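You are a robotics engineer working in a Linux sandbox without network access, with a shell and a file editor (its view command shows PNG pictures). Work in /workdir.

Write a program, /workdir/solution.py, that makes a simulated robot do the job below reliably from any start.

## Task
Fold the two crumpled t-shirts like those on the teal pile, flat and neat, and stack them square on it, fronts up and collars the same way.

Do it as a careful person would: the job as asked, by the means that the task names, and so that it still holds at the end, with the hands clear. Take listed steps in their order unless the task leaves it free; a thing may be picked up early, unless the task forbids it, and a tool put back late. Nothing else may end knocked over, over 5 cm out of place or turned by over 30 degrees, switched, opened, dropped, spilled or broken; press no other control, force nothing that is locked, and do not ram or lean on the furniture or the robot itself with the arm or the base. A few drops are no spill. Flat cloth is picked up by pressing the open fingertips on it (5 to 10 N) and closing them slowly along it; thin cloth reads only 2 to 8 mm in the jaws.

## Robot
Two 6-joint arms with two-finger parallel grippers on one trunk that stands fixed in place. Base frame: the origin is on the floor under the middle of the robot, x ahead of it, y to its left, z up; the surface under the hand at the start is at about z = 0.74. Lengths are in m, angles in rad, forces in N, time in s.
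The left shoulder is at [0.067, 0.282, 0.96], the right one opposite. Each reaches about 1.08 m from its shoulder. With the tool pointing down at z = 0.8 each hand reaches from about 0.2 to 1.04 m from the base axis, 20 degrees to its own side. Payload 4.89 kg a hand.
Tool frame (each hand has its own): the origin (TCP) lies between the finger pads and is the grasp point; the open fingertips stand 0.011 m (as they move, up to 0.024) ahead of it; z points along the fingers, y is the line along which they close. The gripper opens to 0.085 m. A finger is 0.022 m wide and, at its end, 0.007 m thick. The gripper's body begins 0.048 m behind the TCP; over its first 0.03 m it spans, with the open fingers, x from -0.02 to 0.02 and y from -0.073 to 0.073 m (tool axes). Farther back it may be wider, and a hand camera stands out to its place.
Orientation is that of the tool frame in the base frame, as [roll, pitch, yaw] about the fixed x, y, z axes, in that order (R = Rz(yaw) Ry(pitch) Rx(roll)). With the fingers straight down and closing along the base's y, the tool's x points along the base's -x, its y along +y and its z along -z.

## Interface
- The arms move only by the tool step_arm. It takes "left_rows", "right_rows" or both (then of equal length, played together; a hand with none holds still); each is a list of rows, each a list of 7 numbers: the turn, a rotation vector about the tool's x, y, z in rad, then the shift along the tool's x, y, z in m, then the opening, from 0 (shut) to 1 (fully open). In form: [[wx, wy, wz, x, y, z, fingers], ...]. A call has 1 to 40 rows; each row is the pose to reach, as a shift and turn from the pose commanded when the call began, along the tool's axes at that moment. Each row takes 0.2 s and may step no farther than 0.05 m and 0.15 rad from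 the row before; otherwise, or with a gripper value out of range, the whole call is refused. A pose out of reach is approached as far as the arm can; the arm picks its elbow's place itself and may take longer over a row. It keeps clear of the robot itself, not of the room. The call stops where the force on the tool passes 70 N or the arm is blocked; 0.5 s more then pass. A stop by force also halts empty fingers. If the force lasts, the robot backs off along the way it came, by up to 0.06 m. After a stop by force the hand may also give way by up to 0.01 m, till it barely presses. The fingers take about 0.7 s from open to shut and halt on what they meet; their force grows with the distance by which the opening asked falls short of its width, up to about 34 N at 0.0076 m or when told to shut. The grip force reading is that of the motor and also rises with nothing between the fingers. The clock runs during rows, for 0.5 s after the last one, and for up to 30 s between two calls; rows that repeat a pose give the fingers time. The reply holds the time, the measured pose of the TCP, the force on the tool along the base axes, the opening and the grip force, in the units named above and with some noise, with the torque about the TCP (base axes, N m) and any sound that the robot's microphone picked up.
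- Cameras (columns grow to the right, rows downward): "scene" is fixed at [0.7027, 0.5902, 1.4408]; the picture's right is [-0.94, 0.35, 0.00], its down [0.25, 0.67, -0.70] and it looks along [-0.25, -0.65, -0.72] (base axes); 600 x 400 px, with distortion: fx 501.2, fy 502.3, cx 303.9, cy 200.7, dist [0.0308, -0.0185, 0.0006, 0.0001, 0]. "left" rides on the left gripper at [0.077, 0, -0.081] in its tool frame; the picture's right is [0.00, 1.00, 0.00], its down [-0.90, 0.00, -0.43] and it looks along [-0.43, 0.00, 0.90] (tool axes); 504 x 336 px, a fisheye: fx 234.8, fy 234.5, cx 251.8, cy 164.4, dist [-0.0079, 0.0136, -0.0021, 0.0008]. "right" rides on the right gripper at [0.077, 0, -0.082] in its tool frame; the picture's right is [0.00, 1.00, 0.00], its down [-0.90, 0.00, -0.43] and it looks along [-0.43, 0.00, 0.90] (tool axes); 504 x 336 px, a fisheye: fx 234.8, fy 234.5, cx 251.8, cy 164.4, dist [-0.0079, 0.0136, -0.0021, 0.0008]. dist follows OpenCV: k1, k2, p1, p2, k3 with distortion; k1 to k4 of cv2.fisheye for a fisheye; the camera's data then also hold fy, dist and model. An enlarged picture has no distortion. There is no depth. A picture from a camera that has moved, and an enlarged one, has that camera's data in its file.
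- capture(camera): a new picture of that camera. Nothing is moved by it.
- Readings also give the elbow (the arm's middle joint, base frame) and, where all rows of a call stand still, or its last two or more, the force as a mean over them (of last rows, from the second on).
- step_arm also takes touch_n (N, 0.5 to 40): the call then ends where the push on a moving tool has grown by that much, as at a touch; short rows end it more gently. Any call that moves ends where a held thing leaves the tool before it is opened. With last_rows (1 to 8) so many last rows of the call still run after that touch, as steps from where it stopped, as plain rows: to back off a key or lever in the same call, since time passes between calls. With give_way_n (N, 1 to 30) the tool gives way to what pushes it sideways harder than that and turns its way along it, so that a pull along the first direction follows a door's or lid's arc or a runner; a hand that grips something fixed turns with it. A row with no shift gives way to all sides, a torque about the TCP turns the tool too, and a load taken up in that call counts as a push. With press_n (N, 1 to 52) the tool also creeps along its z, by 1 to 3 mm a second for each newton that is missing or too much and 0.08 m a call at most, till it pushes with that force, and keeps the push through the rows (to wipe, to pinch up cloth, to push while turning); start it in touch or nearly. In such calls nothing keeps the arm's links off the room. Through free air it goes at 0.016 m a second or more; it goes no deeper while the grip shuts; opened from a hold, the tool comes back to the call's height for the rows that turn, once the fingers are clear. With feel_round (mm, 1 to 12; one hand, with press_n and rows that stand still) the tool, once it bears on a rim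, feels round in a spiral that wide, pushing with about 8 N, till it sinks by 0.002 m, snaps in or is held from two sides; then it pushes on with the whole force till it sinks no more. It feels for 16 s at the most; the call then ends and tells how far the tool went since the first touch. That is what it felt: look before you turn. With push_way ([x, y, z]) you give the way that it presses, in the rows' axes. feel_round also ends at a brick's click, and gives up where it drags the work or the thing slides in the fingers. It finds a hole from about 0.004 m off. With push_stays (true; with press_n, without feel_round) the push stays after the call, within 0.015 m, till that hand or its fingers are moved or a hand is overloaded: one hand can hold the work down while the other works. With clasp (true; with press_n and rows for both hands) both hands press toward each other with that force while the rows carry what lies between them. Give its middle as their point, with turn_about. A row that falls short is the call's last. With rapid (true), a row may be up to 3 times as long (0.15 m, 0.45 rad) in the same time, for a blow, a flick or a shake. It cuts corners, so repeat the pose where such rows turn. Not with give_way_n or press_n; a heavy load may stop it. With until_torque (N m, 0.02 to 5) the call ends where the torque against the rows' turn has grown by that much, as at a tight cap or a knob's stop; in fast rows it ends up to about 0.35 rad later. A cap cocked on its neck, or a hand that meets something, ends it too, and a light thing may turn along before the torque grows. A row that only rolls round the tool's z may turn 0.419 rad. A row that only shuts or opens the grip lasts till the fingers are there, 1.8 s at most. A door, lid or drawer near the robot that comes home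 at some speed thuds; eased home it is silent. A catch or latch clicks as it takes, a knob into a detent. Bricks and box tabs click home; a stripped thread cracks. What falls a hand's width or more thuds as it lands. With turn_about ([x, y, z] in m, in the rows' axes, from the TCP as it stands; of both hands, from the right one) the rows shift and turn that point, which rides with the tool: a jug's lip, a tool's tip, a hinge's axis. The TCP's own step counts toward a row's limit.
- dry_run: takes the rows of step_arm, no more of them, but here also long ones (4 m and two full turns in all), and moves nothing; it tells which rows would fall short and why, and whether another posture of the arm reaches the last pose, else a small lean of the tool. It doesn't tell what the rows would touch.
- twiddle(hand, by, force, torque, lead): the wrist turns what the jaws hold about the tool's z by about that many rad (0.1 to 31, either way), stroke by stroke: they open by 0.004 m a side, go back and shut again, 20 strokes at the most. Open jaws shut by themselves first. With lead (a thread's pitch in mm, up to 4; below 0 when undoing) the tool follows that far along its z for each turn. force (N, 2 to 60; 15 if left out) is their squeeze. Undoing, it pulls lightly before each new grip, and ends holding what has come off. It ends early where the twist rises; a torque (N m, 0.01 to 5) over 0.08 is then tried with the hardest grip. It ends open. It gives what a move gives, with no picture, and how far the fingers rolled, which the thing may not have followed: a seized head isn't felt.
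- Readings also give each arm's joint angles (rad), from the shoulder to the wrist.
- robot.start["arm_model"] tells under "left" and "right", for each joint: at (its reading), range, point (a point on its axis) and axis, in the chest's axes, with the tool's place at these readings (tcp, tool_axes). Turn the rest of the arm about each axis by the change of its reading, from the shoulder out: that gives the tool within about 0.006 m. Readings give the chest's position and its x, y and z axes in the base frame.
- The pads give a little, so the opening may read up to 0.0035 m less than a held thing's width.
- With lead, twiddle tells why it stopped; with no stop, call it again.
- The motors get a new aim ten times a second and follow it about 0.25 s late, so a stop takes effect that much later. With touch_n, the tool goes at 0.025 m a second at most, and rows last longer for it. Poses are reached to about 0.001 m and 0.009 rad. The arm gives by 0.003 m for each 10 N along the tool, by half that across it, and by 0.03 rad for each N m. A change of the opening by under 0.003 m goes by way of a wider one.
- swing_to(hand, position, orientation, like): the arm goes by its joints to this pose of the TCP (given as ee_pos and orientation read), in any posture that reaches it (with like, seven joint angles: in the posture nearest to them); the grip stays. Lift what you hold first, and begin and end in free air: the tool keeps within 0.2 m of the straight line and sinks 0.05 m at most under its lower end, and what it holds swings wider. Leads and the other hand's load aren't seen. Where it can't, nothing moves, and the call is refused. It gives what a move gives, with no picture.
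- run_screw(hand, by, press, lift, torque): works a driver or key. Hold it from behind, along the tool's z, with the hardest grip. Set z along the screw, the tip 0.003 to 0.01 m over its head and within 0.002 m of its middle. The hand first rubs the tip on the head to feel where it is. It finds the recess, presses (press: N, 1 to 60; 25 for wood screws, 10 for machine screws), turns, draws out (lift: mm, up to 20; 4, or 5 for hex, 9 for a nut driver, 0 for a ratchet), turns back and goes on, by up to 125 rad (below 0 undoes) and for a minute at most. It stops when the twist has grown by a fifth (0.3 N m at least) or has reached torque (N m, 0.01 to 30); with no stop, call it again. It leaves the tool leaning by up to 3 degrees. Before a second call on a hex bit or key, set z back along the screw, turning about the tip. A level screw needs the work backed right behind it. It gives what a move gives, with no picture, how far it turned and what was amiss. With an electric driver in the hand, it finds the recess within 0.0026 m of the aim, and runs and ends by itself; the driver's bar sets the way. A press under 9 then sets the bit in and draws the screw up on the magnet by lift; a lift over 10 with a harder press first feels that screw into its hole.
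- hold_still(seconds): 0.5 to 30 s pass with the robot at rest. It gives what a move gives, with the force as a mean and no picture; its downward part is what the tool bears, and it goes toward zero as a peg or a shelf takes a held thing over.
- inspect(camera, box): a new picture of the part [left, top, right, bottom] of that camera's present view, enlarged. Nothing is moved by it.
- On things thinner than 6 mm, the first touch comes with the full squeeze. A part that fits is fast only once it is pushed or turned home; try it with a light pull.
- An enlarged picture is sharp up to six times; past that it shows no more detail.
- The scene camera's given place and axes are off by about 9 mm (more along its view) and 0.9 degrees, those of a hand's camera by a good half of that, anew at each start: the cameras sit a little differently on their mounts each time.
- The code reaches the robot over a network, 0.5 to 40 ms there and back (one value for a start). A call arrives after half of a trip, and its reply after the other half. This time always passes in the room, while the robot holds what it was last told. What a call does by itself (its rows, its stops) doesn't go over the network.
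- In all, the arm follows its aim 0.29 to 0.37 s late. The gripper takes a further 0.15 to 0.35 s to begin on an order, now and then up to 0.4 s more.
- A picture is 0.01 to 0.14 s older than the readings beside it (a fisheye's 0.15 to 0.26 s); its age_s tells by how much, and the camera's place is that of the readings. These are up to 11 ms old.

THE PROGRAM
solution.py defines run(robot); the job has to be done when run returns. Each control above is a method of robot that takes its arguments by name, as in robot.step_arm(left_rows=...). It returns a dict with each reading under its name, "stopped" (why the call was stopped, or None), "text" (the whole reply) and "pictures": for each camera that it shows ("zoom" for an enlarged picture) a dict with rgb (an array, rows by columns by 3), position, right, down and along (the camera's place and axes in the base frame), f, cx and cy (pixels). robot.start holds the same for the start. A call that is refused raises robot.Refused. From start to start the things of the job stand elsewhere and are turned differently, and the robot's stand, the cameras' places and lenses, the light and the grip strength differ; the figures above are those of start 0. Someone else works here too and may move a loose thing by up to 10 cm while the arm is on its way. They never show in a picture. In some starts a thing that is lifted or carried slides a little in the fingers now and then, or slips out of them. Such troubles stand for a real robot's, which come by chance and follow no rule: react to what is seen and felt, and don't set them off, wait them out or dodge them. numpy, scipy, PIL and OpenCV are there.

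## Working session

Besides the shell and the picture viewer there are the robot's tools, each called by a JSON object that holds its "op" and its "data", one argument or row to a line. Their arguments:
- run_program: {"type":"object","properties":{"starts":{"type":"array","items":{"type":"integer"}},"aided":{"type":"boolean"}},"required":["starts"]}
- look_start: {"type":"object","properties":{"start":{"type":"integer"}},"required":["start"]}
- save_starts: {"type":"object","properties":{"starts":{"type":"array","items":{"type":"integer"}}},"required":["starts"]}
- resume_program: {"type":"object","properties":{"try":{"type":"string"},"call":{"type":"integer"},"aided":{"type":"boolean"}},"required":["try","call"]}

Start 0 reads:
time: 0.0
left_ee_pos: [0.5401, 0.3107, 1.0256]
left_orientation: [-3.142, 0.0, 3.142]
left_contact_force: [-0.1, 0.0, 0.0]
left_torque: [0.02, -0.01, 0.0]
left_opening: 0.0853
left_grip_force: 0.0
left_joint angles: [-0.052, 0.0, 0.0, 1.874, 1.874, 1.571, -0.052]
left_elbow: [0.0608, 0.4099, 1.3837]
right_ee_pos: [0.5874, -0.1078, 1.0083]
right_orientation: [-3.141, 0.0, -3.142]
right_contact_force: [0.2, 0.0, -0.9]
right_torque: [0.02, -0.02, 0.04]
right_opening: 0.085
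right_grip_force: 0.0
right_joint angles: [0.314, 0.295, 0.0, 1.576, 1.873, 1.571, 0.314]
right_elbow: [0.1723, -0.3785, 1.3663]
chest position: [0.0002, -0.0002, 0.96]
chest axes: [[1.0, 0.0, 0.0], [0.0, 1.0, 0.0], [0.0, 0.0, 1.0]]
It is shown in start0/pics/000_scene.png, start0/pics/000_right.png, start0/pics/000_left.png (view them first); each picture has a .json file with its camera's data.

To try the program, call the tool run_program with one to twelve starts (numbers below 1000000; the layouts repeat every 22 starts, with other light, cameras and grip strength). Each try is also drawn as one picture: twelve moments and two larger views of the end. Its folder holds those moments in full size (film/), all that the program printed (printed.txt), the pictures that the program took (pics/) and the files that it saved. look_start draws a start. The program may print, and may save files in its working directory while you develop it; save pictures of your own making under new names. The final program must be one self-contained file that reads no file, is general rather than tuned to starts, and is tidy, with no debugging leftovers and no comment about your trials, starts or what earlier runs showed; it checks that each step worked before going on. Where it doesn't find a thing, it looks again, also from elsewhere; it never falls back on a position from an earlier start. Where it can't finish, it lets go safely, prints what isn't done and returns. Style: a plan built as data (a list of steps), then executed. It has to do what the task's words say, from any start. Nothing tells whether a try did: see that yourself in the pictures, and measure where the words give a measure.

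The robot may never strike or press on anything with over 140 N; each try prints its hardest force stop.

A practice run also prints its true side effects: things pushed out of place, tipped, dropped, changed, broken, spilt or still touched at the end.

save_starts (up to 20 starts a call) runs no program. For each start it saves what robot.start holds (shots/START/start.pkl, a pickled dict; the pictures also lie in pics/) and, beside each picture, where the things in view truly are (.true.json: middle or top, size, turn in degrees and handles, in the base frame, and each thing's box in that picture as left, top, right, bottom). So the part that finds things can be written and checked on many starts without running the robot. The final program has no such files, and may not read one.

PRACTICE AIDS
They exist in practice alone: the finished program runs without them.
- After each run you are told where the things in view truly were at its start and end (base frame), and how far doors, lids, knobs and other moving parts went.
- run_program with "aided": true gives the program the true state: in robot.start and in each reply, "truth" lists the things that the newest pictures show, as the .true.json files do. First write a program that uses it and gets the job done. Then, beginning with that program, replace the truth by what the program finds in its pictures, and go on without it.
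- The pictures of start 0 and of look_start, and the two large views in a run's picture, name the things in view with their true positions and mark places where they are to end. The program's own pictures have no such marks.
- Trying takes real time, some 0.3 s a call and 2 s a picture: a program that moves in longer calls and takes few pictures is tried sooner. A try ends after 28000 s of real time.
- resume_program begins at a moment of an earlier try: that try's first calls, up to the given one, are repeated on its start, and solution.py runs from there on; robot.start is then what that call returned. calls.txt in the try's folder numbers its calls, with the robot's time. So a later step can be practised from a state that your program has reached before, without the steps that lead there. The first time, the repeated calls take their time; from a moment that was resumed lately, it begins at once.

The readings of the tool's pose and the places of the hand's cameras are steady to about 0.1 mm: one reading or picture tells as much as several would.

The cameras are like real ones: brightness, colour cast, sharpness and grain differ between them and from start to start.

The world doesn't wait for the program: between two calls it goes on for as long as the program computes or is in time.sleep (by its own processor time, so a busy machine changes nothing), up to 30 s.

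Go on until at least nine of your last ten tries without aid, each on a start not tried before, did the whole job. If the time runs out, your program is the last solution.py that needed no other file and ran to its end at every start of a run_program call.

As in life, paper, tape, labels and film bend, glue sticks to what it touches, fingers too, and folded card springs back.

```bash
cd /workdir; ls -laR . | head -60; nproc; free -g; python3 --version; python3 -c "import numpy, scipy, cv2, PIL; print(numpy.__version__, scipy.__version__, cv2.__version__, PIL.__version__)"; pip list 2>/dev/null | head -80
```

```text
.:
total 16
drwxr-xr-x  4 agent agent 4096 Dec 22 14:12 .
drwxr-xr-x 22 root  root  4096 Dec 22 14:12 ..
drwxr-xr-x  2 agent agent 4096 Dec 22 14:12 pics
drwxr-xr-x  3 agent agent 4096 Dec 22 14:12 start0

./pics:
total 8
drwxr-xr-x 2 agent agent 4096 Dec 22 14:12 .
drwxr-xr-x 4 agent agent 4096 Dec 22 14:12 ..

./start0:
total 12
drwxr-xr-x 3 agent agent 4096 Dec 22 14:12 .
drwxr-xr-x 4 agent agent 4096 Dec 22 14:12 ..
drwxr-xr-x 2 agent agent 4096 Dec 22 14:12 pics

./start0/pics:
total 696
drwxr-xr-x 2 agent agent   4096 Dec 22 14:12 .
drwxr-xr-x 3 agent agent   4096 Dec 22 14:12 ..
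-rw-r--r-- 1 agent agent    270 Jan  1  1970 000_left.json
-rw-r--r-- 1 agent agent 203707 Jan  1  1970 000_left.png
-rw-r--r-- 1 agent agent    271 Jan  1  1970 000_right.json
-rw-r--r-- 1 agent agent 202493 Jan  1  1970 000_right.png
-rw-r--r-- 1 agent agent    276 Jan  1  1970 000_scene.json
-rw-r--r-- 1 agent agent 281885 Jan  1  1970 000_scene.png
2
               total        used        free      shared  buff/cache   available
Mem:               3           0           3           0           0           3
Swap:              0           0           0
Python 3.13.15
2.3.5 1.16.1 4.12.0 12.3.0
```

View /workdir/start0/pics/000_scene.png

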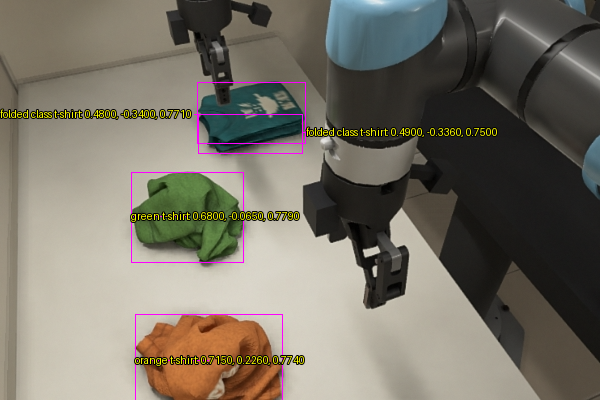

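View /workdir/start0/pics/000_right.png

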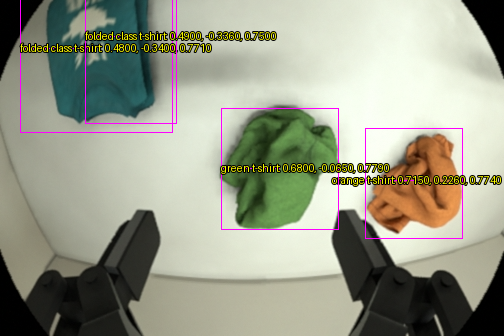

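View /workdir/start0/pics/000_left.png

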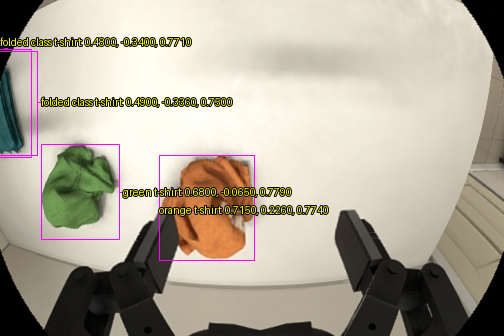

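{"op": "save_starts", "data": {
  "starts": [0,1,2,3,4,5,6,7,8,9,10,11,12,13,14,15,16,17,18,19]
}}

```text
shots/0: start.pkl, pics/000_scene.true.json, pics/000_right.true.json, pics/000_left.true.json
shots/1: start.pkl, pics/000_scene.true.json, pics/000_right.true.json, pics/000_left.true.json
shots/2: start.pkl, pics/000_scene.true.json, pics/000_right.true.json, pics/000_left.true.json
shots/3: start.pkl, pics/000_scene.true.json, pics/000_right.true.json, pics/000_left.true.json
shots/4: start.pkl, pics/000_scene.true.json, pics/000_right.true.json, pics/000_left.true.json
shots/5: start.pkl, pics/000_scene.true.json, pics/000_right.true.json, pics/000_left.true.json
shots/6: start.pkl, pics/000_scene.true.json, pics/000_right.true.json, pics/000_left.true.json
shots/7: start.pkl, pics/000_scene.true.json, pics/000_right.true.json, pics/000_left.true.json
shots/8: start.pkl, pics/000_scene.true.json, pics/000_right.true.json, pics/000_left.true.json
shots/9: start.pkl, pics/000_scene.true.json, pics/000_right.true.json, pics/000_left.true.json
shots/10: start.pkl, pics/000_scene.true.json, pics/000_right.true.json, pics/000_left.true.json
shots/11: start.pkl, pics/000_scene.true.json, pics/000_right.true.json, pics/000_left.true.json
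shots/12: start.pkl, pics/000_scene.true.json, pics/000_right.true.json, pics/000_left.true.json
shots/13: start.pkl, pics/000_scene.true.json, pics/000_right.true.json, pics/000_left.true.json
shots/14: start.pkl, pics/000_scene.true.json, pics/000_right.true.json, pics/000_left.true.json
shots/15: start.pkl, pics/000_scene.true.json, pics/000_right.true.json, pics/000_left.true.json
shots/16: start.pkl, pics/000_scene.true.json, pics/000_right.true.json, pics/000_left.true.json
shots/17: start.pkl, pics/000_scene.true.json, pics/000_right.true.json, pics/000_left.true.json
shots/18: start.pkl, pics/000_scene.true.json, pics/000_right.true.json, pics/000_left.true.json
shots/19: start.pkl, pics/000_scene.true.json, pics/000_right.true.json, pics/000_left.true.json
```

```bash
cd /workdir; cat shots/0/pics/000_scene.true.json; echo; python3 -c "
import pickle
d=pickle.load(open('shots/0/start.pkl','rb'))
for k,v in d.items():
    if k=='pictures':
        for c,p in v.items(): print(c,{a:(b.shape if a=='rgb' else b) for a,b in p.items()})
    else: print(k,':',v)
"
python3 -c "
from PIL import Image
W=Image.new('RGB',(2400,2000))
for i in range(20):
    W.paste(Image.open(f'shots/{i}/pics/000_scene.png'),((i%4)*600,(i//4)*400))
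W.save('m_scene.png')
W=Image.new('RGB',(504*4,336*5))
for i in range(10):
    W.paste(Image.open(f'shots/{i}/pics/000_right.png'),((i%2)*1008,(i//2)*336))
    W.paste(Image.open(f'shots/{i}/pics/000_left.png'),((i%2)*1008+504,(i//2)*336))
W.save('m_hand.png')
"
```

```text
{"time_s": 0.0, "things": [{"name": "orange t-shirt", "centre": [0.715, 0.226, 0.774], "corners": [[0.63, 0.3, 0.751], [0.703, 0.137, 0.745], [0.801, 0.147, 0.755], [0.749, 0.305, 0.748]], "top_z": 0.852, "own_corners": [[0.632, 0.208, 0.742], [0.702, 0.229, 0.741], [0.765, 0.129, 0.741], [0.65, 0.287, 0.741]], "lies_open": 0.19, "neck": [0.794, 0.212, 0.745], "box": [135, 314, 282, 403]}, {"name": "green t-shirt", "centre": [0.68, -0.065, 0.779], "corners": [[0.586, -0.052, 0.75], [0.697, -0.154, 0.746], [0.778, -0.074, 0.75], [0.674, 0.035, 0.757]], "top_z": 0.865, "own_corners": [[0.685, -0.111, 0.741], [0.655, -0.068, 0.742], [0.67, 0.021, 0.749], [0.743, -0.103, 0.741]], "lies_open": 0.17, "neck": [0.659, -0.042, 0.813], "box": [131, 172, 243, 262]}, {"name": "folded class t-shirt", "centre": [0.48, -0.34, 0.771], "size": [0.189, 0.229, 0.021], "yaw": -89.0, "tilt": 0, "foot_top_z": [0.761, 0.782], "box": [197, 82, 305, 143]}, {"name": "folded class t-shirt", "centre": [0.49, -0.336, 0.75], "size": [0.189, 0.229, 0.021], "yaw": -91.0, "tilt": 0, "foot_top_z": [0.738, 0.762], "box": [198, 114, 302, 153]}]}
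stopped : None
text : time: 0.0
left_ee_pos: [0.5401, 0.3107, 1.0256]
left_orientation: [-3.142, 0.0, 3.142]
left_contact_force: [-0.1, 0.0, 0.0]
left_torque: [0.02, -0.01, 0.0]
left_opening: 0.0853
left_grip_force: 0.0
left_joint angles: [-0.052, 0.0, 0.0, 1.874, 1.874, 1.571, -0.052]
left_elbow: [0.0608, 0.4099, 1.3837]
right_ee_pos: [0.5874, -0.1078, 1.0083]
right_orientation: [-3.141, 0.0, -3.142]
right_contact_force: [0.2, 0.0, -0.9]
right_torque: [0.02, -0.02, 0.04]
right_opening: 0.085
right_grip_force: 0.0
right_joint angles: [0.314, 0.295, 0.0, 1.576, 1.873, 1.571, 0.314]
right_elbow: [0.1723, -0.3785, 1.3663]
chest position: [0.0002, -0.0002, 0.96]
chest axes: [[1.0, 0.0, 0.0], [0.0, 1.0, 0.0], [0.0, 0.0, 1.0]]
time : 0.0
left_ee_pos : [0.5401, 0.3107, 1.0256]
left_orientation : [-3.142, 0.0, 3.142]
left_contact_force : [-0.1, 0.0, 0.0]
left_torque : [0.02, -0.01, 0.0]
left_opening : 0.0853
left_grip_force : 0.0
left_joint angles : [-0.052, 0.0, 0.0, 1.874, 1.874, 1.571, -0.052]
left_elbow : [0.0608, 0.4099, 1.3837]
right_ee_pos : [0.5874, -0.1078, 1.0083]
right_orientation : [-3.141, 0.0, -3.142]
right_contact_force : [0.2, 0.0, -0.9]
right_torque : [0.02, -0.02, 0.04]
right_opening : 0.085
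right_grip_force : 0.0
right_joint angles : [0.314, 0.295, 0.0, 1.576, 1.873, 1.571, 0.314]
right_elbow : [0.1723, -0.3785, 1.3663]
chest position : [0.0002, -0.0002, 0.96]
chest axes : [[1.0, 0.0, 0.0], [0.0, 1.0, 0.0], [0.0, 0.0, 1.0]]
scene {'position': array([0.7027, 0.5902, 1.4408]), 'right': array([-0.9357,  0.3528,  0.    ]), 'down': array([ 0.2528,  0.6704, -0.6976]), 'along': array([-0.2461, -0.6527, -0.7165]), 'f': 501.2, 'cx': 303.9, 'cy': 200.7, 'fy': 502.3, 'dist': array([ 0.0308, -0.0185,  0.0006,  0.0001,  0.    ]), 'model': 'radial', 'age_s': 0.022, 'rgb': (400, 600, 3)}
right {'position': array([ 0.5111, -0.1075,  1.0902]), 'right': array([-1.e-04,  1.e+00,  2.e-04]), 'down': array([ 0.9029, -0.    ,  0.4298]), 'along': array([ 4.298e-01,  1.000e-04, -9.029e-01]), 'f': 234.8, 'cx': 251.8, 'cy': 164.4, 'fy': 234.5, 'dist': array([-0.0079,  0.0136, -0.0021,  0.0008]), 'model': 'fisheye', 'age_s': 0.195, 'rgb': (336, 504, 3)}
left {'position': array([0.4644, 0.3122, 1.1068]), 'right': array([-1.e-04,  1.e+00,  2.e-04]), 'down': array([9.030e-01, 1.000e-04, 4.296e-01]), 'along': array([ 4.296e-01,  2.000e-04, -9.030e-01]), 'f': 234.8, 'cx': 251.8, 'cy': 164.4, 'fy': 234.5, 'dist': array([-0.0079,  0.0136, -0.0021,  0.0008]), 'model': 'fisheye', 'age_s': 0.229, 'rgb': (336, 504, 3)}
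arm_model : {'left': {'at': [-0.05184, 0.0, 0.0, 1.87466, 1.87466, 1.5708, -0.05184], 'range': [[-2.96706, 2.96706], [-1.65806, 1.95477], [0.0, 0.0], [0.03491, 2.86234], [-1.15192, 4.76475], [-2.96706, 2.96706], [-3.05433, 3.05433]], 'point': [[0.06, 0.42, 0.0], [0.0671, 0.2822, 0.0], [0.0671, 0.2822, 0.0], [0.0604, 0.413, 0.425], [0.4339, 0.4324, 0.3077], [0.4405, 0.3055, 0.3077], [0.5403, 0.3107, 0.2077]], 'axis': [[0.0, 0.0, -1.0], [-0.0518, 0.9987, 0.0], [0.0, 0.0, 0.0], [-0.0518, 0.9987, 0.0], [0.0518, -0.9987, 0.0], [0.9987, 0.0518, 0.0], [0.0, 0.0, 1.0]], 'slides': [False, False, False, False, False, False, False], 'tcp': [0.5404, 0.3107, 0.0657], 'tool_axes': [[-1.0, 0.0, 0.0], [0.0, 1.0, 0.0], [0.0, 0.0, -1.0]]}, 'right': {'at': [0.31433, 0.29514, 0.0, 1.5769, 1.87221, 1.5708, 0.31433], 'range': [[-2.96706, 2.96706], [-1.65806, 1.95477], [0.0, 0.0], [0.03491, 2.86234], [-1.15192, 4.76475], [-2.96706, 2.96706], [-3.05433, 3.05433]], 'point': [[0.06, -0.42, 0.0], [0.0173, -0.2888, 0.0], [0.0173, -0.2888, 0.0], [0.1754, -0.3751, 0.4066], [0.5314, -0.2594, 0.2903], [0.4921, -0.1386, 0.2903], [0.5873, -0.1077, 0.1903]], 'axis': [[0.0, 0.0, 1.0], [-0.3092, 0.951, 0.0], [0.0, 0.0, 0.0], [-0.3092, 0.951, 0.0], [0.3092, -0.951, 0.0], [-0.951, -0.3092, -0.0001], [0.0001, 0.0001, -1.0]], 'slides': [False, False, False, False, False, False, False], 'tcp': [0.5873, -0.1077, 0.0483], 'tool_axes': [[-1.0, 0.0, -0.0001], [0.0, 1.0, 0.0001], [0.0001, 0.0001, -1.0]]}}
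```

View /workdir/m_scene.png

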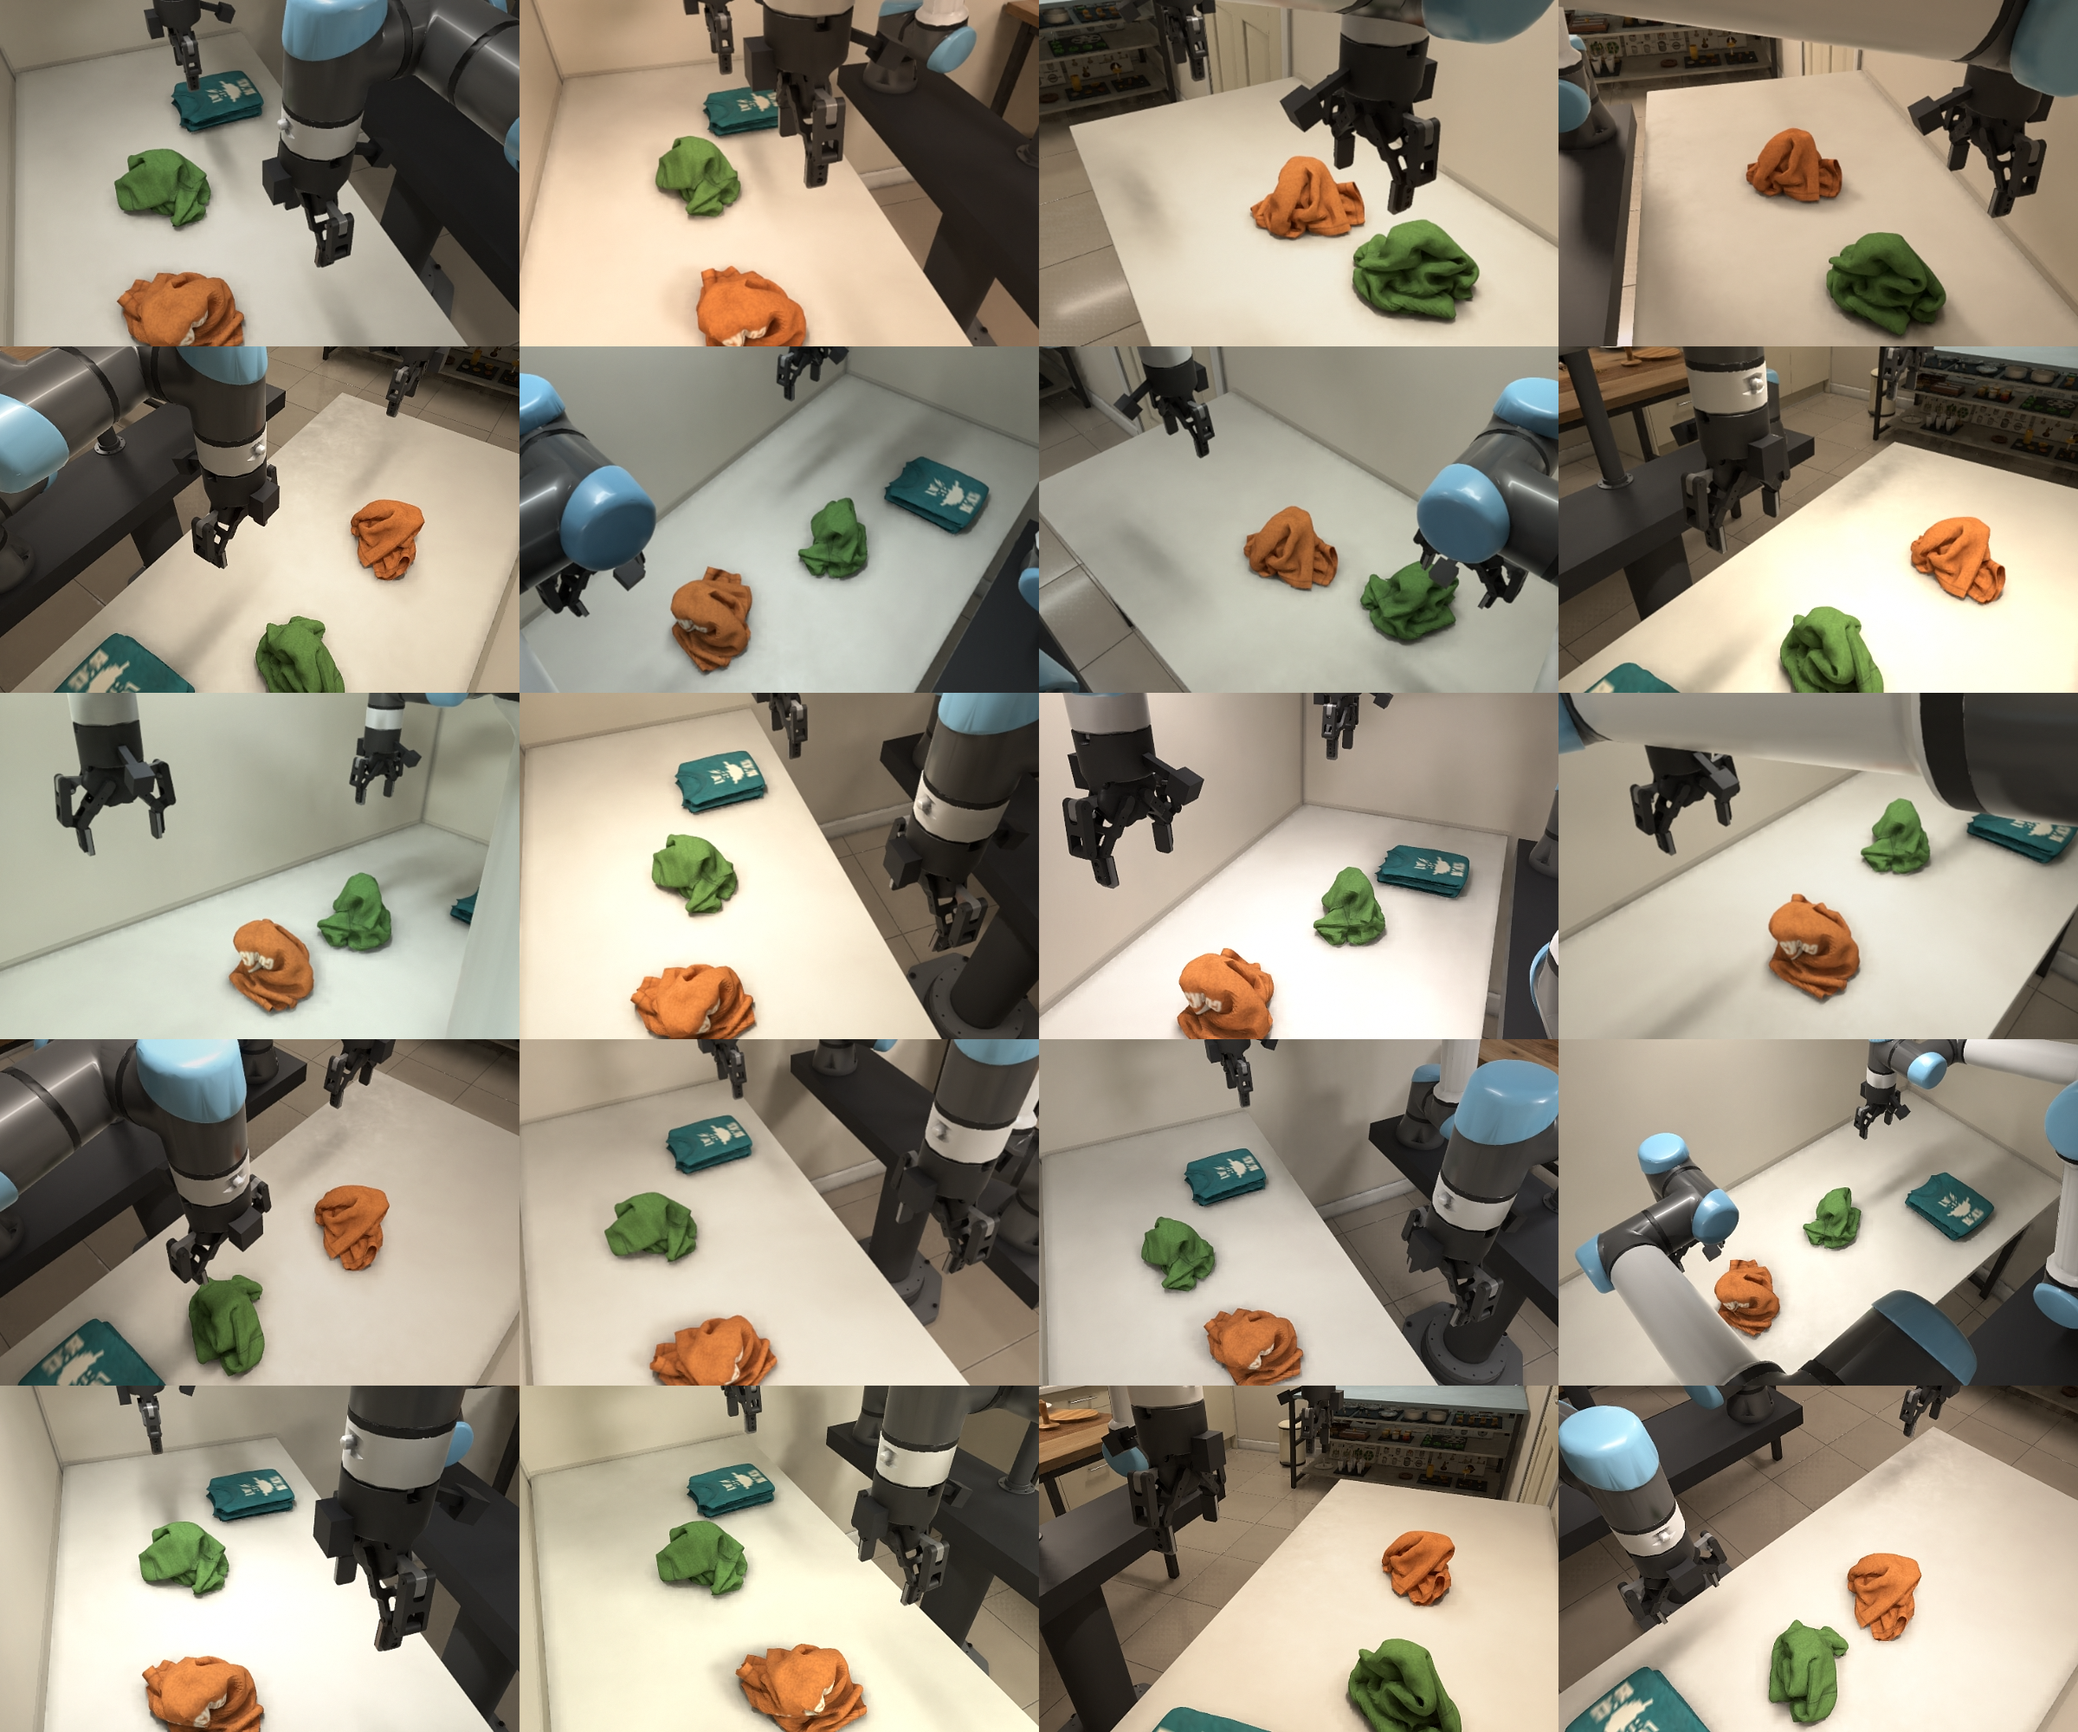

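View /workdir/m_hand.png

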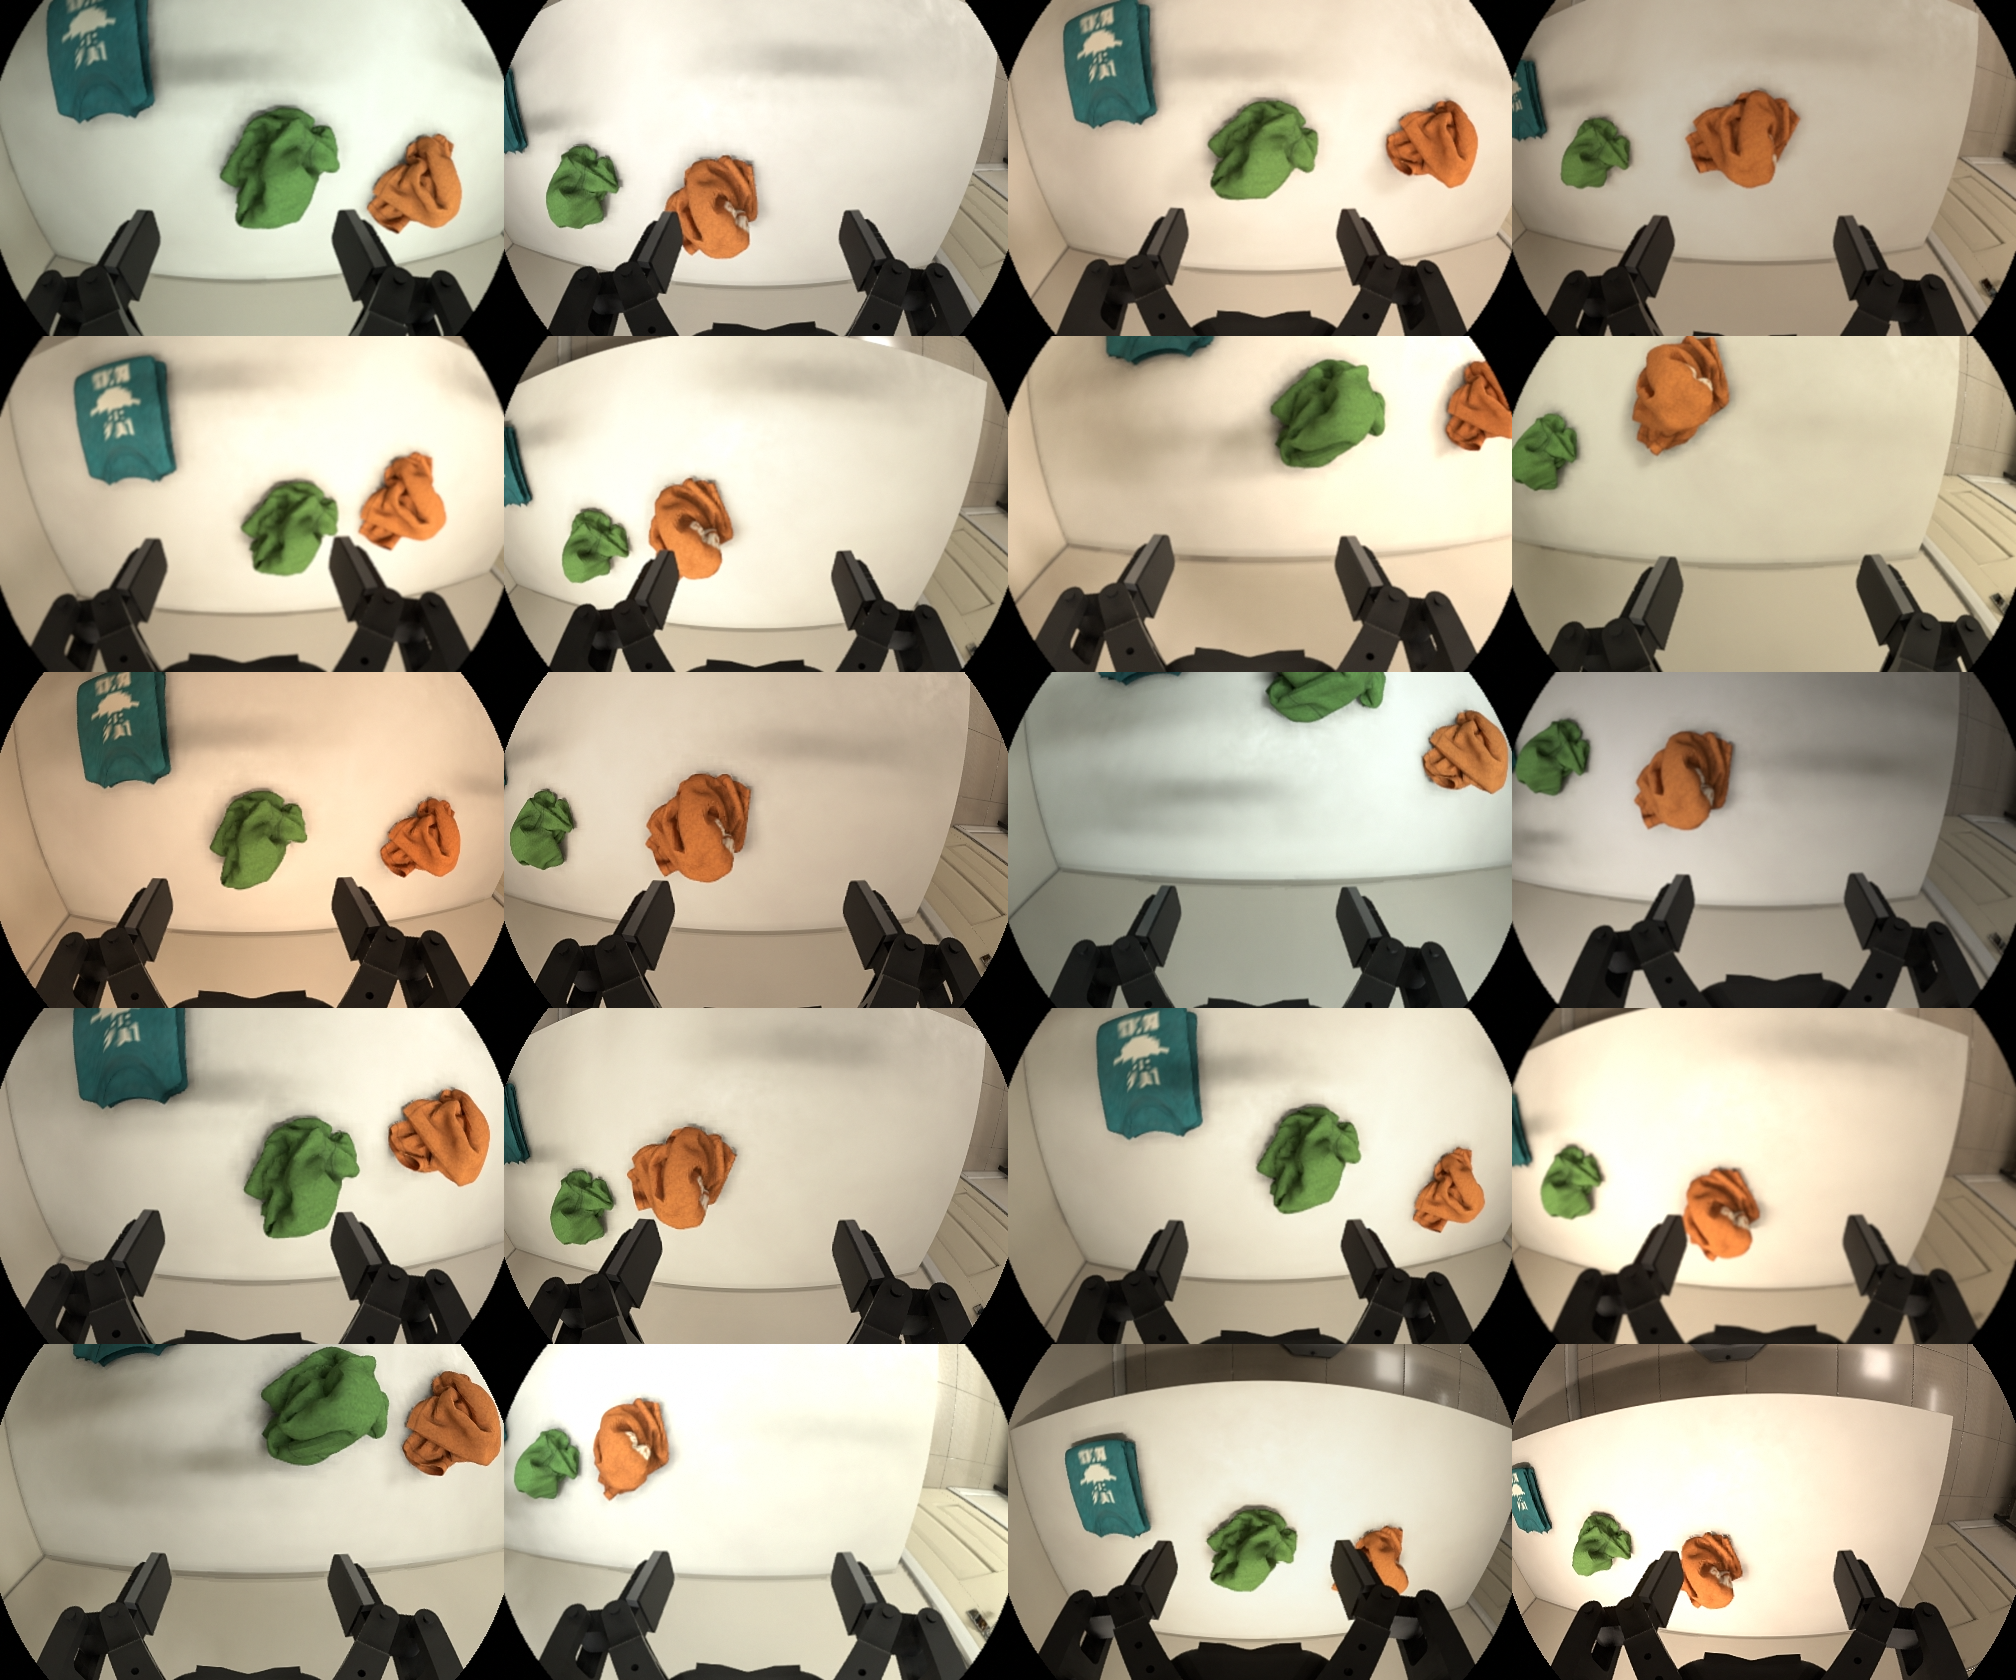

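```bash
cd /workdir; python3 -c "
import json,pickle,numpy as np
for i in range(20):
    T={}
    for c in ['scene','left','right']:
        for t in json.load(open(f'shots/{i}/pics/000_{c}.true.json'))['things']:
            T[t['name']+(str(round(t['centre'][2],2)) if 'folded' in t['name'] else '')]=t
    d=pickle.load(open(f'shots/{i}/start.pkl','rb'))
    print(i,'L',d['left_ee_pos'],'R',d['right_ee_pos'],'chest',d['chest position'])
    for k,t in T.items():
        if 'folded' in k: print('   ',k,t['centre'],t['yaw'],t['foot_top_z'])
        else:
            oc=np.array(t['own_corners']); n=np.array(t['neck'])-t['centre']
            print('   ',k,t['centre'],'top',t['top_z'],t['lies_open'],'neckang',round(np.degrees(np.arctan2(n[1],n[0]))),round(np.hypot(*n[:2]),3),np.round(np.linalg.norm(oc-np.roll(oc,1,0),axis=1),3))
"
```

```text
0 L [0.5401, 0.3107, 1.0256] R [0.5874, -0.1078, 1.0083] chest [0.0002, -0.0002, 0.96]
    orange t-shirt [0.715, 0.226, 0.774] top 0.852 0.19 neckang -10 0.08 [0.081 0.073 0.118 0.195]
    green t-shirt [0.68, -0.065, 0.779] top 0.865 0.17 neckang 132 0.031 [0.059 0.052 0.091 0.144]
    folded class t-shirt0.77 [0.48, -0.34, 0.771] -89.0 [0.761, 0.782]
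    folded class t-shirt0.75 [0.49, -0.336, 0.75] -91.0 [0.738, 0.762]
1 L [0.5513, 0.2257, 1.1016] R [0.5736, -0.1634, 1.0403] chest [-0.0, -0.0001, 0.96]
    orange t-shirt [0.619, 0.195, 0.774] top 0.852 0.18 neckang -39 0.08 [0.08  0.073 0.118 0.195]
    green t-shirt [0.647, -0.168, 0.778] top 0.865 0.17 neckang 112 0.031 [0.059 0.054 0.089 0.144]
    folded class t-shirt0.77 [0.48, -0.44, 0.771] -89.0 [0.761, 0.782]
    folded class t-shirt0.75 [0.49, -0.436, 0.75] -91.0 [0.738, 0.762]
2 L [0.5296, 0.1832, 1.0396] R [0.5702, -0.2646, 1.0548] chest [0.0, 0.0001, 0.9599]
    orange t-shirt [0.689, 0.056, 0.774] top 0.852 0.18 neckang 1 0.081 [0.081 0.073 0.117 0.195]
    green t-shirt [0.742, -0.196, 0.778] top 0.864 0.17 neckang 123 0.031 [0.059 0.053 0.089 0.144]
    folded class t-shirt0.77 [0.53, -0.49, 0.771] -89.0 [0.761, 0.782]
    folded class t-shirt0.75 [0.54, -0.486, 0.75] -91.0 [0.738, 0.762]
3 L [0.5985, 0.3363, 1.0805] R [0.6368, -0.2756, 1.0449] chest [-0.0001, 0.0, 0.96]
    orange t-shirt [0.516, 0.194, 0.774] top 0.852 0.18 neckang -2 0.081 [0.081 0.074 0.118 0.195]
    green t-shirt [0.59, -0.167, 0.778] top 0.864 0.16 neckang 117 0.031 [0.058 0.054 0.09  0.144]
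    folded class t-shirt0.77 [0.38, -0.44, 0.771] -89.0 [0.761, 0.782]
    folded class t-shirt0.75 [0.39, -0.436, 0.75] -91.0 [0.738, 0.762]
4 L [0.6216, 0.2994, 1.0522] R [0.589, -0.1998, 1.0769] chest [0.0001, -0.0001, 0.9599]
    orange t-shirt [0.708, 0.199, 0.774] top 0.852 0.19 neckang -22 0.081 [0.081 0.073 0.118 0.195]
    green t-shirt [0.709, -0.196, 0.778] top 0.865 0.17 neckang 135 0.031 [0.059 0.053 0.089 0.144]
    folded class t-shirt0.77 [0.48, -0.44, 0.771] -89.0 [0.761, 0.782]
    folded class t-shirt0.75 [0.49, -0.436, 0.75] -91.0 [0.738, 0.762]
5 L [0.5792, 0.2234, 1.0738] R [0.6798, -0.3507, 1.0499] chest [-0.0001, 0.0001, 0.96]
    orange t-shirt [0.583, 0.074, 0.774] top 0.852 0.18 neckang -25 0.081 [0.081 0.073 0.118 0.195]
    green t-shirt [0.495, -0.251, 0.778] top 0.864 0.17 neckang 103 0.032 [0.059 0.053 0.09  0.143]
6 L [0.5105, 0.2316, 1.0586] R [0.6205, -0.2541, 1.0081] chest [-0.0001, -0.0001, 0.9601]
    orange t-shirt [0.626, 0.096, 0.774] top 0.852 0.18 neckang -40 0.081 [0.081 0.073 0.118 0.195]
    green t-shirt [0.713, -0.179, 0.778] top 0.864 0.17 neckang 139 0.032 [0.059 0.053 0.089 0.144]
    folded class t-shirt0.77 [0.48, -0.44, 0.771] -89.0 [0.761, 0.782]
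    folded class t-shirt0.75 [0.49, -0.436, 0.75] -91.0 [0.738, 0.762]
7 L [0.5434, 0.3575, 1.0686] R [0.6119, -0.1967, 1.052] chest [0.0001, 0.0001, 0.9599]
    orange t-shirt [0.758, 0.262, 0.774] top 0.852 0.18 neckang 8 0.081 [0.08  0.074 0.118 0.195]
    green t-shirt [0.688, -0.116, 0.778] top 0.864 0.17 neckang 135 0.031 [0.059 0.053 0.089 0.144]
    folded class t-shirt0.77 [0.53, -0.39, 0.771] -89.0 [0.761, 0.782]
    folded class t-shirt0.75 [0.54, -0.386, 0.75] -91.0 [0.738, 0.762]
8 L [0.5686, 0.3597, 1.0918] R [0.657, -0.2496, 1.0072] chest [0.0001, 0.0001, 0.96]
    orange t-shirt [0.565, 0.108, 0.774] top 0.852 0.18 neckang -9 0.081 [0.081 0.073 0.118 0.195]
    green t-shirt [0.577, -0.146, 0.778] top 0.864 0.17 neckang 112 0.031 [0.059 0.053 0.09  0.144]
    folded class t-shirt0.77 [0.38, -0.44, 0.771] -89.0 [0.761, 0.782]
    folded class t-shirt0.75 [0.39, -0.436, 0.75] -91.0 [0.738, 0.762]
9 L [0.5377, 0.1587, 1.0981] R [0.5548, -0.2617, 1.0763] chest [-0.0002, -0.0001, 0.9601]
    orange t-shirt [0.828, 0.02, 0.774] top 0.852 0.18 neckang -1 0.081 [0.081 0.073 0.118 0.196]
    green t-shirt [0.764, -0.281, 0.778] top 0.865 0.17 neckang 112 0.031 [0.058 0.053 0.09  0.143]
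10 L [0.6047, 0.4095, 1.0986] R [0.5475, -0.1186, 1.1118] chest [0.0002, 0.0001, 0.96]
    orange t-shirt [0.595, 0.28, 0.774] top 0.852 0.18 neckang -37 0.081 [0.082 0.073 0.117 0.195]
    green t-shirt [0.49, -0.066, 0.779] top 0.865 0.17 neckang 97 0.031 [0.059 0.053 0.089 0.144]
    folded class t-shirt0.77 [0.38, -0.34, 0.771] -89.0 [0.761, 0.782]
11 L [0.6923, 0.3136, 1.0388] R [0.6292, -0.2211, 1.0778] chest [0.0002, -0.0, 0.96]
    orange t-shirt [0.608, 0.181, 0.774] top 0.852 0.18 neckang -8 0.081 [0.081 0.073 0.118 0.196]
    green t-shirt [0.671, -0.186, 0.779] top 0.865 0.17 neckang 108 0.032 [0.059 0.053 0.09  0.144]
    folded class t-shirt0.77 [0.48, -0.44, 0.771] -89.0 [0.761, 0.782]
    folded class t-shirt0.75 [0.49, -0.436, 0.75] -91.0 [0.738, 0.762]
12 L [0.5145, 0.2226, 1.0571] R [0.6037, -0.1829, 1.0691] chest [0.0001, 0.0001, 0.9601]
    orange t-shirt [0.61, 0.178, 0.774] top 0.852 0.18 neckang -9 0.081 [0.082 0.073 0.118 0.196]
    green t-shirt [0.569, -0.187, 0.779] top 0.865 0.17 neckang 130 0.031 [0.059 0.054 0.09  0.144]
    folded class t-shirt0.77 [0.48, -0.44, 0.771] -89.0 [0.761, 0.782]
    folded class t-shirt0.75 [0.49, -0.436, 0.75] -91.0 [0.738, 0.762]
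13 L [0.5004, 0.5192, 1.0881] R [0.5584, -0.0502, 1.0339] chest [-0.0, 0.0, 0.9599]
    orange t-shirt [0.78, 0.391, 0.774] top 0.852 0.19 neckang 8 0.081 [0.081 0.074 0.118 0.196]
    green t-shirt [0.805, 0.034, 0.779] top 0.865 0.17 neckang 143 0.031 [0.058 0.054 0.089 0.145]
    folded class t-shirt0.77 [0.58, -0.24, 0.771] -89.0 [0.761, 0.782]
    folded class t-shirt0.75 [0.59, -0.236, 0.75] -91.0 [0.738, 0.762]
14 L [0.5843, 0.2355, 1.1059] R [0.652, -0.3821, 1.1035] chest [0.0001, -0.0, 0.9601]
    orange t-shirt [0.794, 0.023, 0.774] top 0.852 0.19 neckang -22 0.081 [0.082 0.073 0.118 0.196]
    green t-shirt [0.879, -0.287, 0.778] top 0.865 0.17 neckang 101 0.032 [0.058 0.053 0.09  0.143]
    folded class t-shirt0.77 [0.68, -0.539, 0.771] -89.0 [0.761, 0.782]
    folded class t-shirt0.75 [0.69, -0.535, 0.75] -91.0 [0.738, 0.762]
15 L [0.598, 0.2983, 1.0538] R [0.6796, -0.2908, 1.0152] chest [0.0001, 0.0001, 0.9602]
    orange t-shirt [0.618, 0.215, 0.774] top 0.852 0.19 neckang 6 0.081 [0.081 0.073 0.118 0.195]
    green t-shirt [0.661, -0.133, 0.778] top 0.864 0.17 neckang 108 0.032 [0.059 0.053 0.09  0.144]
    folded class t-shirt0.77 [0.48, -0.439, 0.771] -89.0 [0.761, 0.782]
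    folded class t-shirt0.75 [0.49, -0.435, 0.75] -91.0 [0.738, 0.762]
16 L [0.5653, 0.294, 1.1111] R [0.7133, -0.3564, 1.0132] chest [-0.0001, -0.0002, 0.9599]
    orange t-shirt [0.728, 0.115, 0.774] top 0.852 0.19 neckang -15 0.081 [0.081 0.073 0.118 0.195]
    green t-shirt [0.697, -0.242, 0.779] top 0.865 0.17 neckang 138 0.031 [0.058 0.053 0.091 0.144]
    folded class t-shirt0.77 [0.48, -0.49, 0.771] -89.0 [0.761, 0.782]
    folded class t-shirt0.75 [0.49, -0.486, 0.75] -91.0 [0.738, 0.762]
17 L [0.6, 0.292, 1.0077] R [0.6169, -0.1619, 1.0523] chest [-0.0001, 0.0, 0.9603]
    orange t-shirt [0.702, 0.258, 0.774] top 0.852 0.19 neckang -14 0.08 [0.081 0.074 0.118 0.195]
    green t-shirt [0.749, -0.115, 0.779] top 0.865 0.17 neckang 129 0.032 [0.058 0.054 0.089 0.143]
    folded class t-shirt0.77 [0.58, -0.39, 0.771] -89.0 [0.761, 0.782]
    folded class t-shirt0.75 [0.59, -0.386, 0.75] -91.0 [0.738, 0.762]
18 L [0.5887, 0.3243, 1.024] R [0.6183, -0.209, 1.0699] chest [-0.0001, -0.0, 0.9598]
    orange t-shirt [0.862, 0.294, 0.774] top 0.852 0.18 neckang -33 0.082 [0.081 0.074 0.117 0.195]
    green t-shirt [0.897, -0.099, 0.778] top 0.865 0.17 neckang 122 0.032 [0.058 0.054 0.09  0.143]
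    folded class t-shirt0.77 [0.68, -0.34, 0.771] -89.0 [0.761, 0.782]
    folded class t-shirt0.75 [0.69, -0.336, 0.75] -91.0 [0.738, 0.762]
19 L [0.6579, 0.4477, 1.0274] R [0.6641, -0.1511, 1.01] chest [-0.0001, 0.0, 0.9601]
    orange t-shirt [0.791, 0.218, 0.774] top 0.852 0.19 neckang -9 0.081 [0.081 0.073 0.119 0.195]
    green t-shirt [0.799, -0.039, 0.779] top 0.865 0.17 neckang 115 0.031 [0.059 0.053 0.09  0.144]
    folded class t-shirt0.77 [0.68, -0.339, 0.771] -89.0 [0.761, 0.782]
    folded class t-shirt0.75 [0.69, -0.335, 0.75] -91.0 [0.738, 0.762]
```

```bash
mkdir -p /workdir/dev && cd /workdir && cat > dev/base.py <<'EOF'
import time, pickle
import numpy as np
import cv2
from scipy.spatial.transform import Rotation as Rot, Slerp

HANDS = ("left", "right")
DOWN = np.diag([-1.0, 1.0, -1.0])

def rot(axis, deg):
    return Rot.from_euler(axis, deg, degrees=True).as_matrix()

def down(yaw=0.0, pitch=0.0, roll=0.0):
    """fingers down; pitch>0 tips the fingers away from the camera side"""
    return rot("z", yaw) @ rot("y", -pitch) @ rot("x", roll) @ DOWN

class Bot:
    def __init__(self, robot):
        self.robot = robot
        self.r = robot.start
        self.grip = {h: (1.0 if self.r[h+"_opening"] > 0.08 else 0.0 if self.r[h+"_opening"] < 0.02 else self.r[h+"_opening"]/0.085) for h in HANDS}
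        self.log = []
        self.t0 = time.time()
    def pos(self, h): return np.array(self.r[h + "_ee_pos"], float)
    def ori(self, h): return Rot.from_euler("xyz", self.r[h + "_orientation"]).as_matrix()
    def force(self, h): return np.array(self.r[h + "_contact_force"], float)
    def rows(self, h, poses):
        p0, R0 = self.pos(h), self.ori(h)
        return [[*map(float, Rot.from_matrix(R0.T @ R).as_rotvec()), *map(float, R0.T @ (p - p0)), float(g)] for p, R, g in poses]
    def play(self, tracks, **kw):
        n = len(next(iter(tracks.values())))
        for i in range(0, n, 40):
            args = {h + "_rows": self.rows(h, t[i:i + 40]) for h, t in tracks.items()}
            self.r = self.robot.step_arm(**args, **kw)
            for h, t in tracks.items(): self.grip[h] = t[i:i + 40][-1][2]
            if self.r["stopped"]: break
        return self.r
    def path(self, way, step=0.045, turn=0.135, hold=0, **kw):
        """way: list of dicts hand -> (p, R, g), None keeps"""
        hands = [h for h in HANDS if any(h in w for w in way)]
        cur = {h: (self.pos(h), self.ori(h), self.grip[h]) for h in hands}
        tracks = {h: [] for h in hands}
        for w in way:
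            nxt = {}
            for h in hands:
                t = tuple(w.get(h, ())) + (None,) * 3
                nxt[h] = tuple(cur[h][k] if t[k] is None else (np.array(t[k], float) if k < 2 else t[k]) for k in range(3))
            s = w.get("step", step)
            n = w.get("n", 1)
            for h in hands:
                n = max(n, int(np.ceil(np.linalg.norm(nxt[h][0] - cur[h][0]) / s - 1e-6)),
                        int(np.ceil(Rot.from_matrix(cur[h][1].T @ nxt[h][1]).magnitude() / turn - 1e-6)))
            for h in hands:
                rv = Rot.from_matrix(cur[h][1].T @ nxt[h][1]).as_rotvec()
                for i in range(1, n + 1):
                    a = i / n
                    tracks[h].append((cur[h][0] + a * (nxt[h][0] - cur[h][0]), cur[h][1] @ Rot.from_rotvec(a * rv).as_matrix(), cur[h][2] + a * (nxt[h][2] - cur[h][2])))
            cur = nxt
        for h in hands: tracks[h] += [tracks[h][-1]] * hold
        return self.play(tracks, **kw)
    def go(self, left=None, right=None, **kw):
        return self.path([{h: t for h, t in (("left", left), ("right", right)) if t is not None}], **kw)
    def say(self, *a):
        print(f"[{self.r['time']:.1f} / {time.time()-self.t0:.0f}]", *a, flush=True)
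    def state(self, tag=""):
        self.say(tag, self.r["stopped"], *[f"| {h[0]} {self.r[h+'_ee_pos']} F{self.r[h+'_contact_force']} o{self.r[h+'_opening']} g{self.r[h+'_grip_force']}" for h in HANDS])
    def truth(self, r=None):
        for t in (r or self.r).get("truth", []) or []:
            if "folded" not in t["name"]: print("    ", {k: v for k, v in t.items() if k != "box"})
EOF
cat > dev/e1.py <<'EOF'
def run(robot):
    b = Bot(robot)
    b.state("start"); print(b.r.keys(), b.r.get("truth"))
    b.go(left=([0.55, 0.3, 1.25], down(0, -20)), right=([0.55, -0.25, 1.25], down(0, -20)), step=0.14, turn=0.4, rapid=True)
    b.state("up"); print(b.r["text"]); print(b.r["pictures"].keys())
    for c in HANDS:
        r = robot.capture(camera=c); b.say("cap", r["pictures"].keys(), r["time"])
    r = robot.inspect(camera="right", box=[120, 60, 280, 220]); b.say("insp", {k: (v.shape if k == "rgb" else v) for k, v in r["pictures"]["zoom"].items()})
    r = robot.inspect(camera="right", box=[60, 0, 444, 336]); b.say("insp", {k: (v.shape if k == "rgb" else v) for k, v in r["pictures"]["zoom"].items()})
    b.go(right=([0.45, -0.34, 1.0], down(0, -25)), step=0.14, turn=0.4, rapid=True)
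    r = robot.inspect(camera="right", box=[130, 30, 374, 274]); b.say("insp", {k: (v.shape if k == "rgb" else v) for k, v in r["pictures"]["zoom"].items()})
    b.go(right=([0.45, -0.3, 1.2], down(0, -25)), left=([0.715, 0.226, 0.92], down(), 0.6), step=0.14, turn=0.4, rapid=True)
    b.state("above")
    b.go(left=([0.715, 0.226, 0.82],))
    b.state("in")
    b.go(left=(None, None, 0.0), hold=1)
    b.state("shut"); print(b.r["text"])
    b.go(left=([0.6, 0.2, 1.4],), right=([0.55, -0.3, 1.1], down(90, 65)))
    b.state("lifted"); b.truth()
    r = robot.capture(camera="right"); b.truth(r)
    r = robot.capture(camera="scene")
    r = robot.inspect(camera="right", box=[130, 10, 374, 326]); b.say("insp", {k: (v.shape if k == "rgb" else v) for k, v in r["pictures"]["zoom"].items()})
    b.r = robot.hold_still(seconds=2); b.state("held")
EOF
cat dev/base.py dev/e1.py > solution.py
```

```text
(no output)
```

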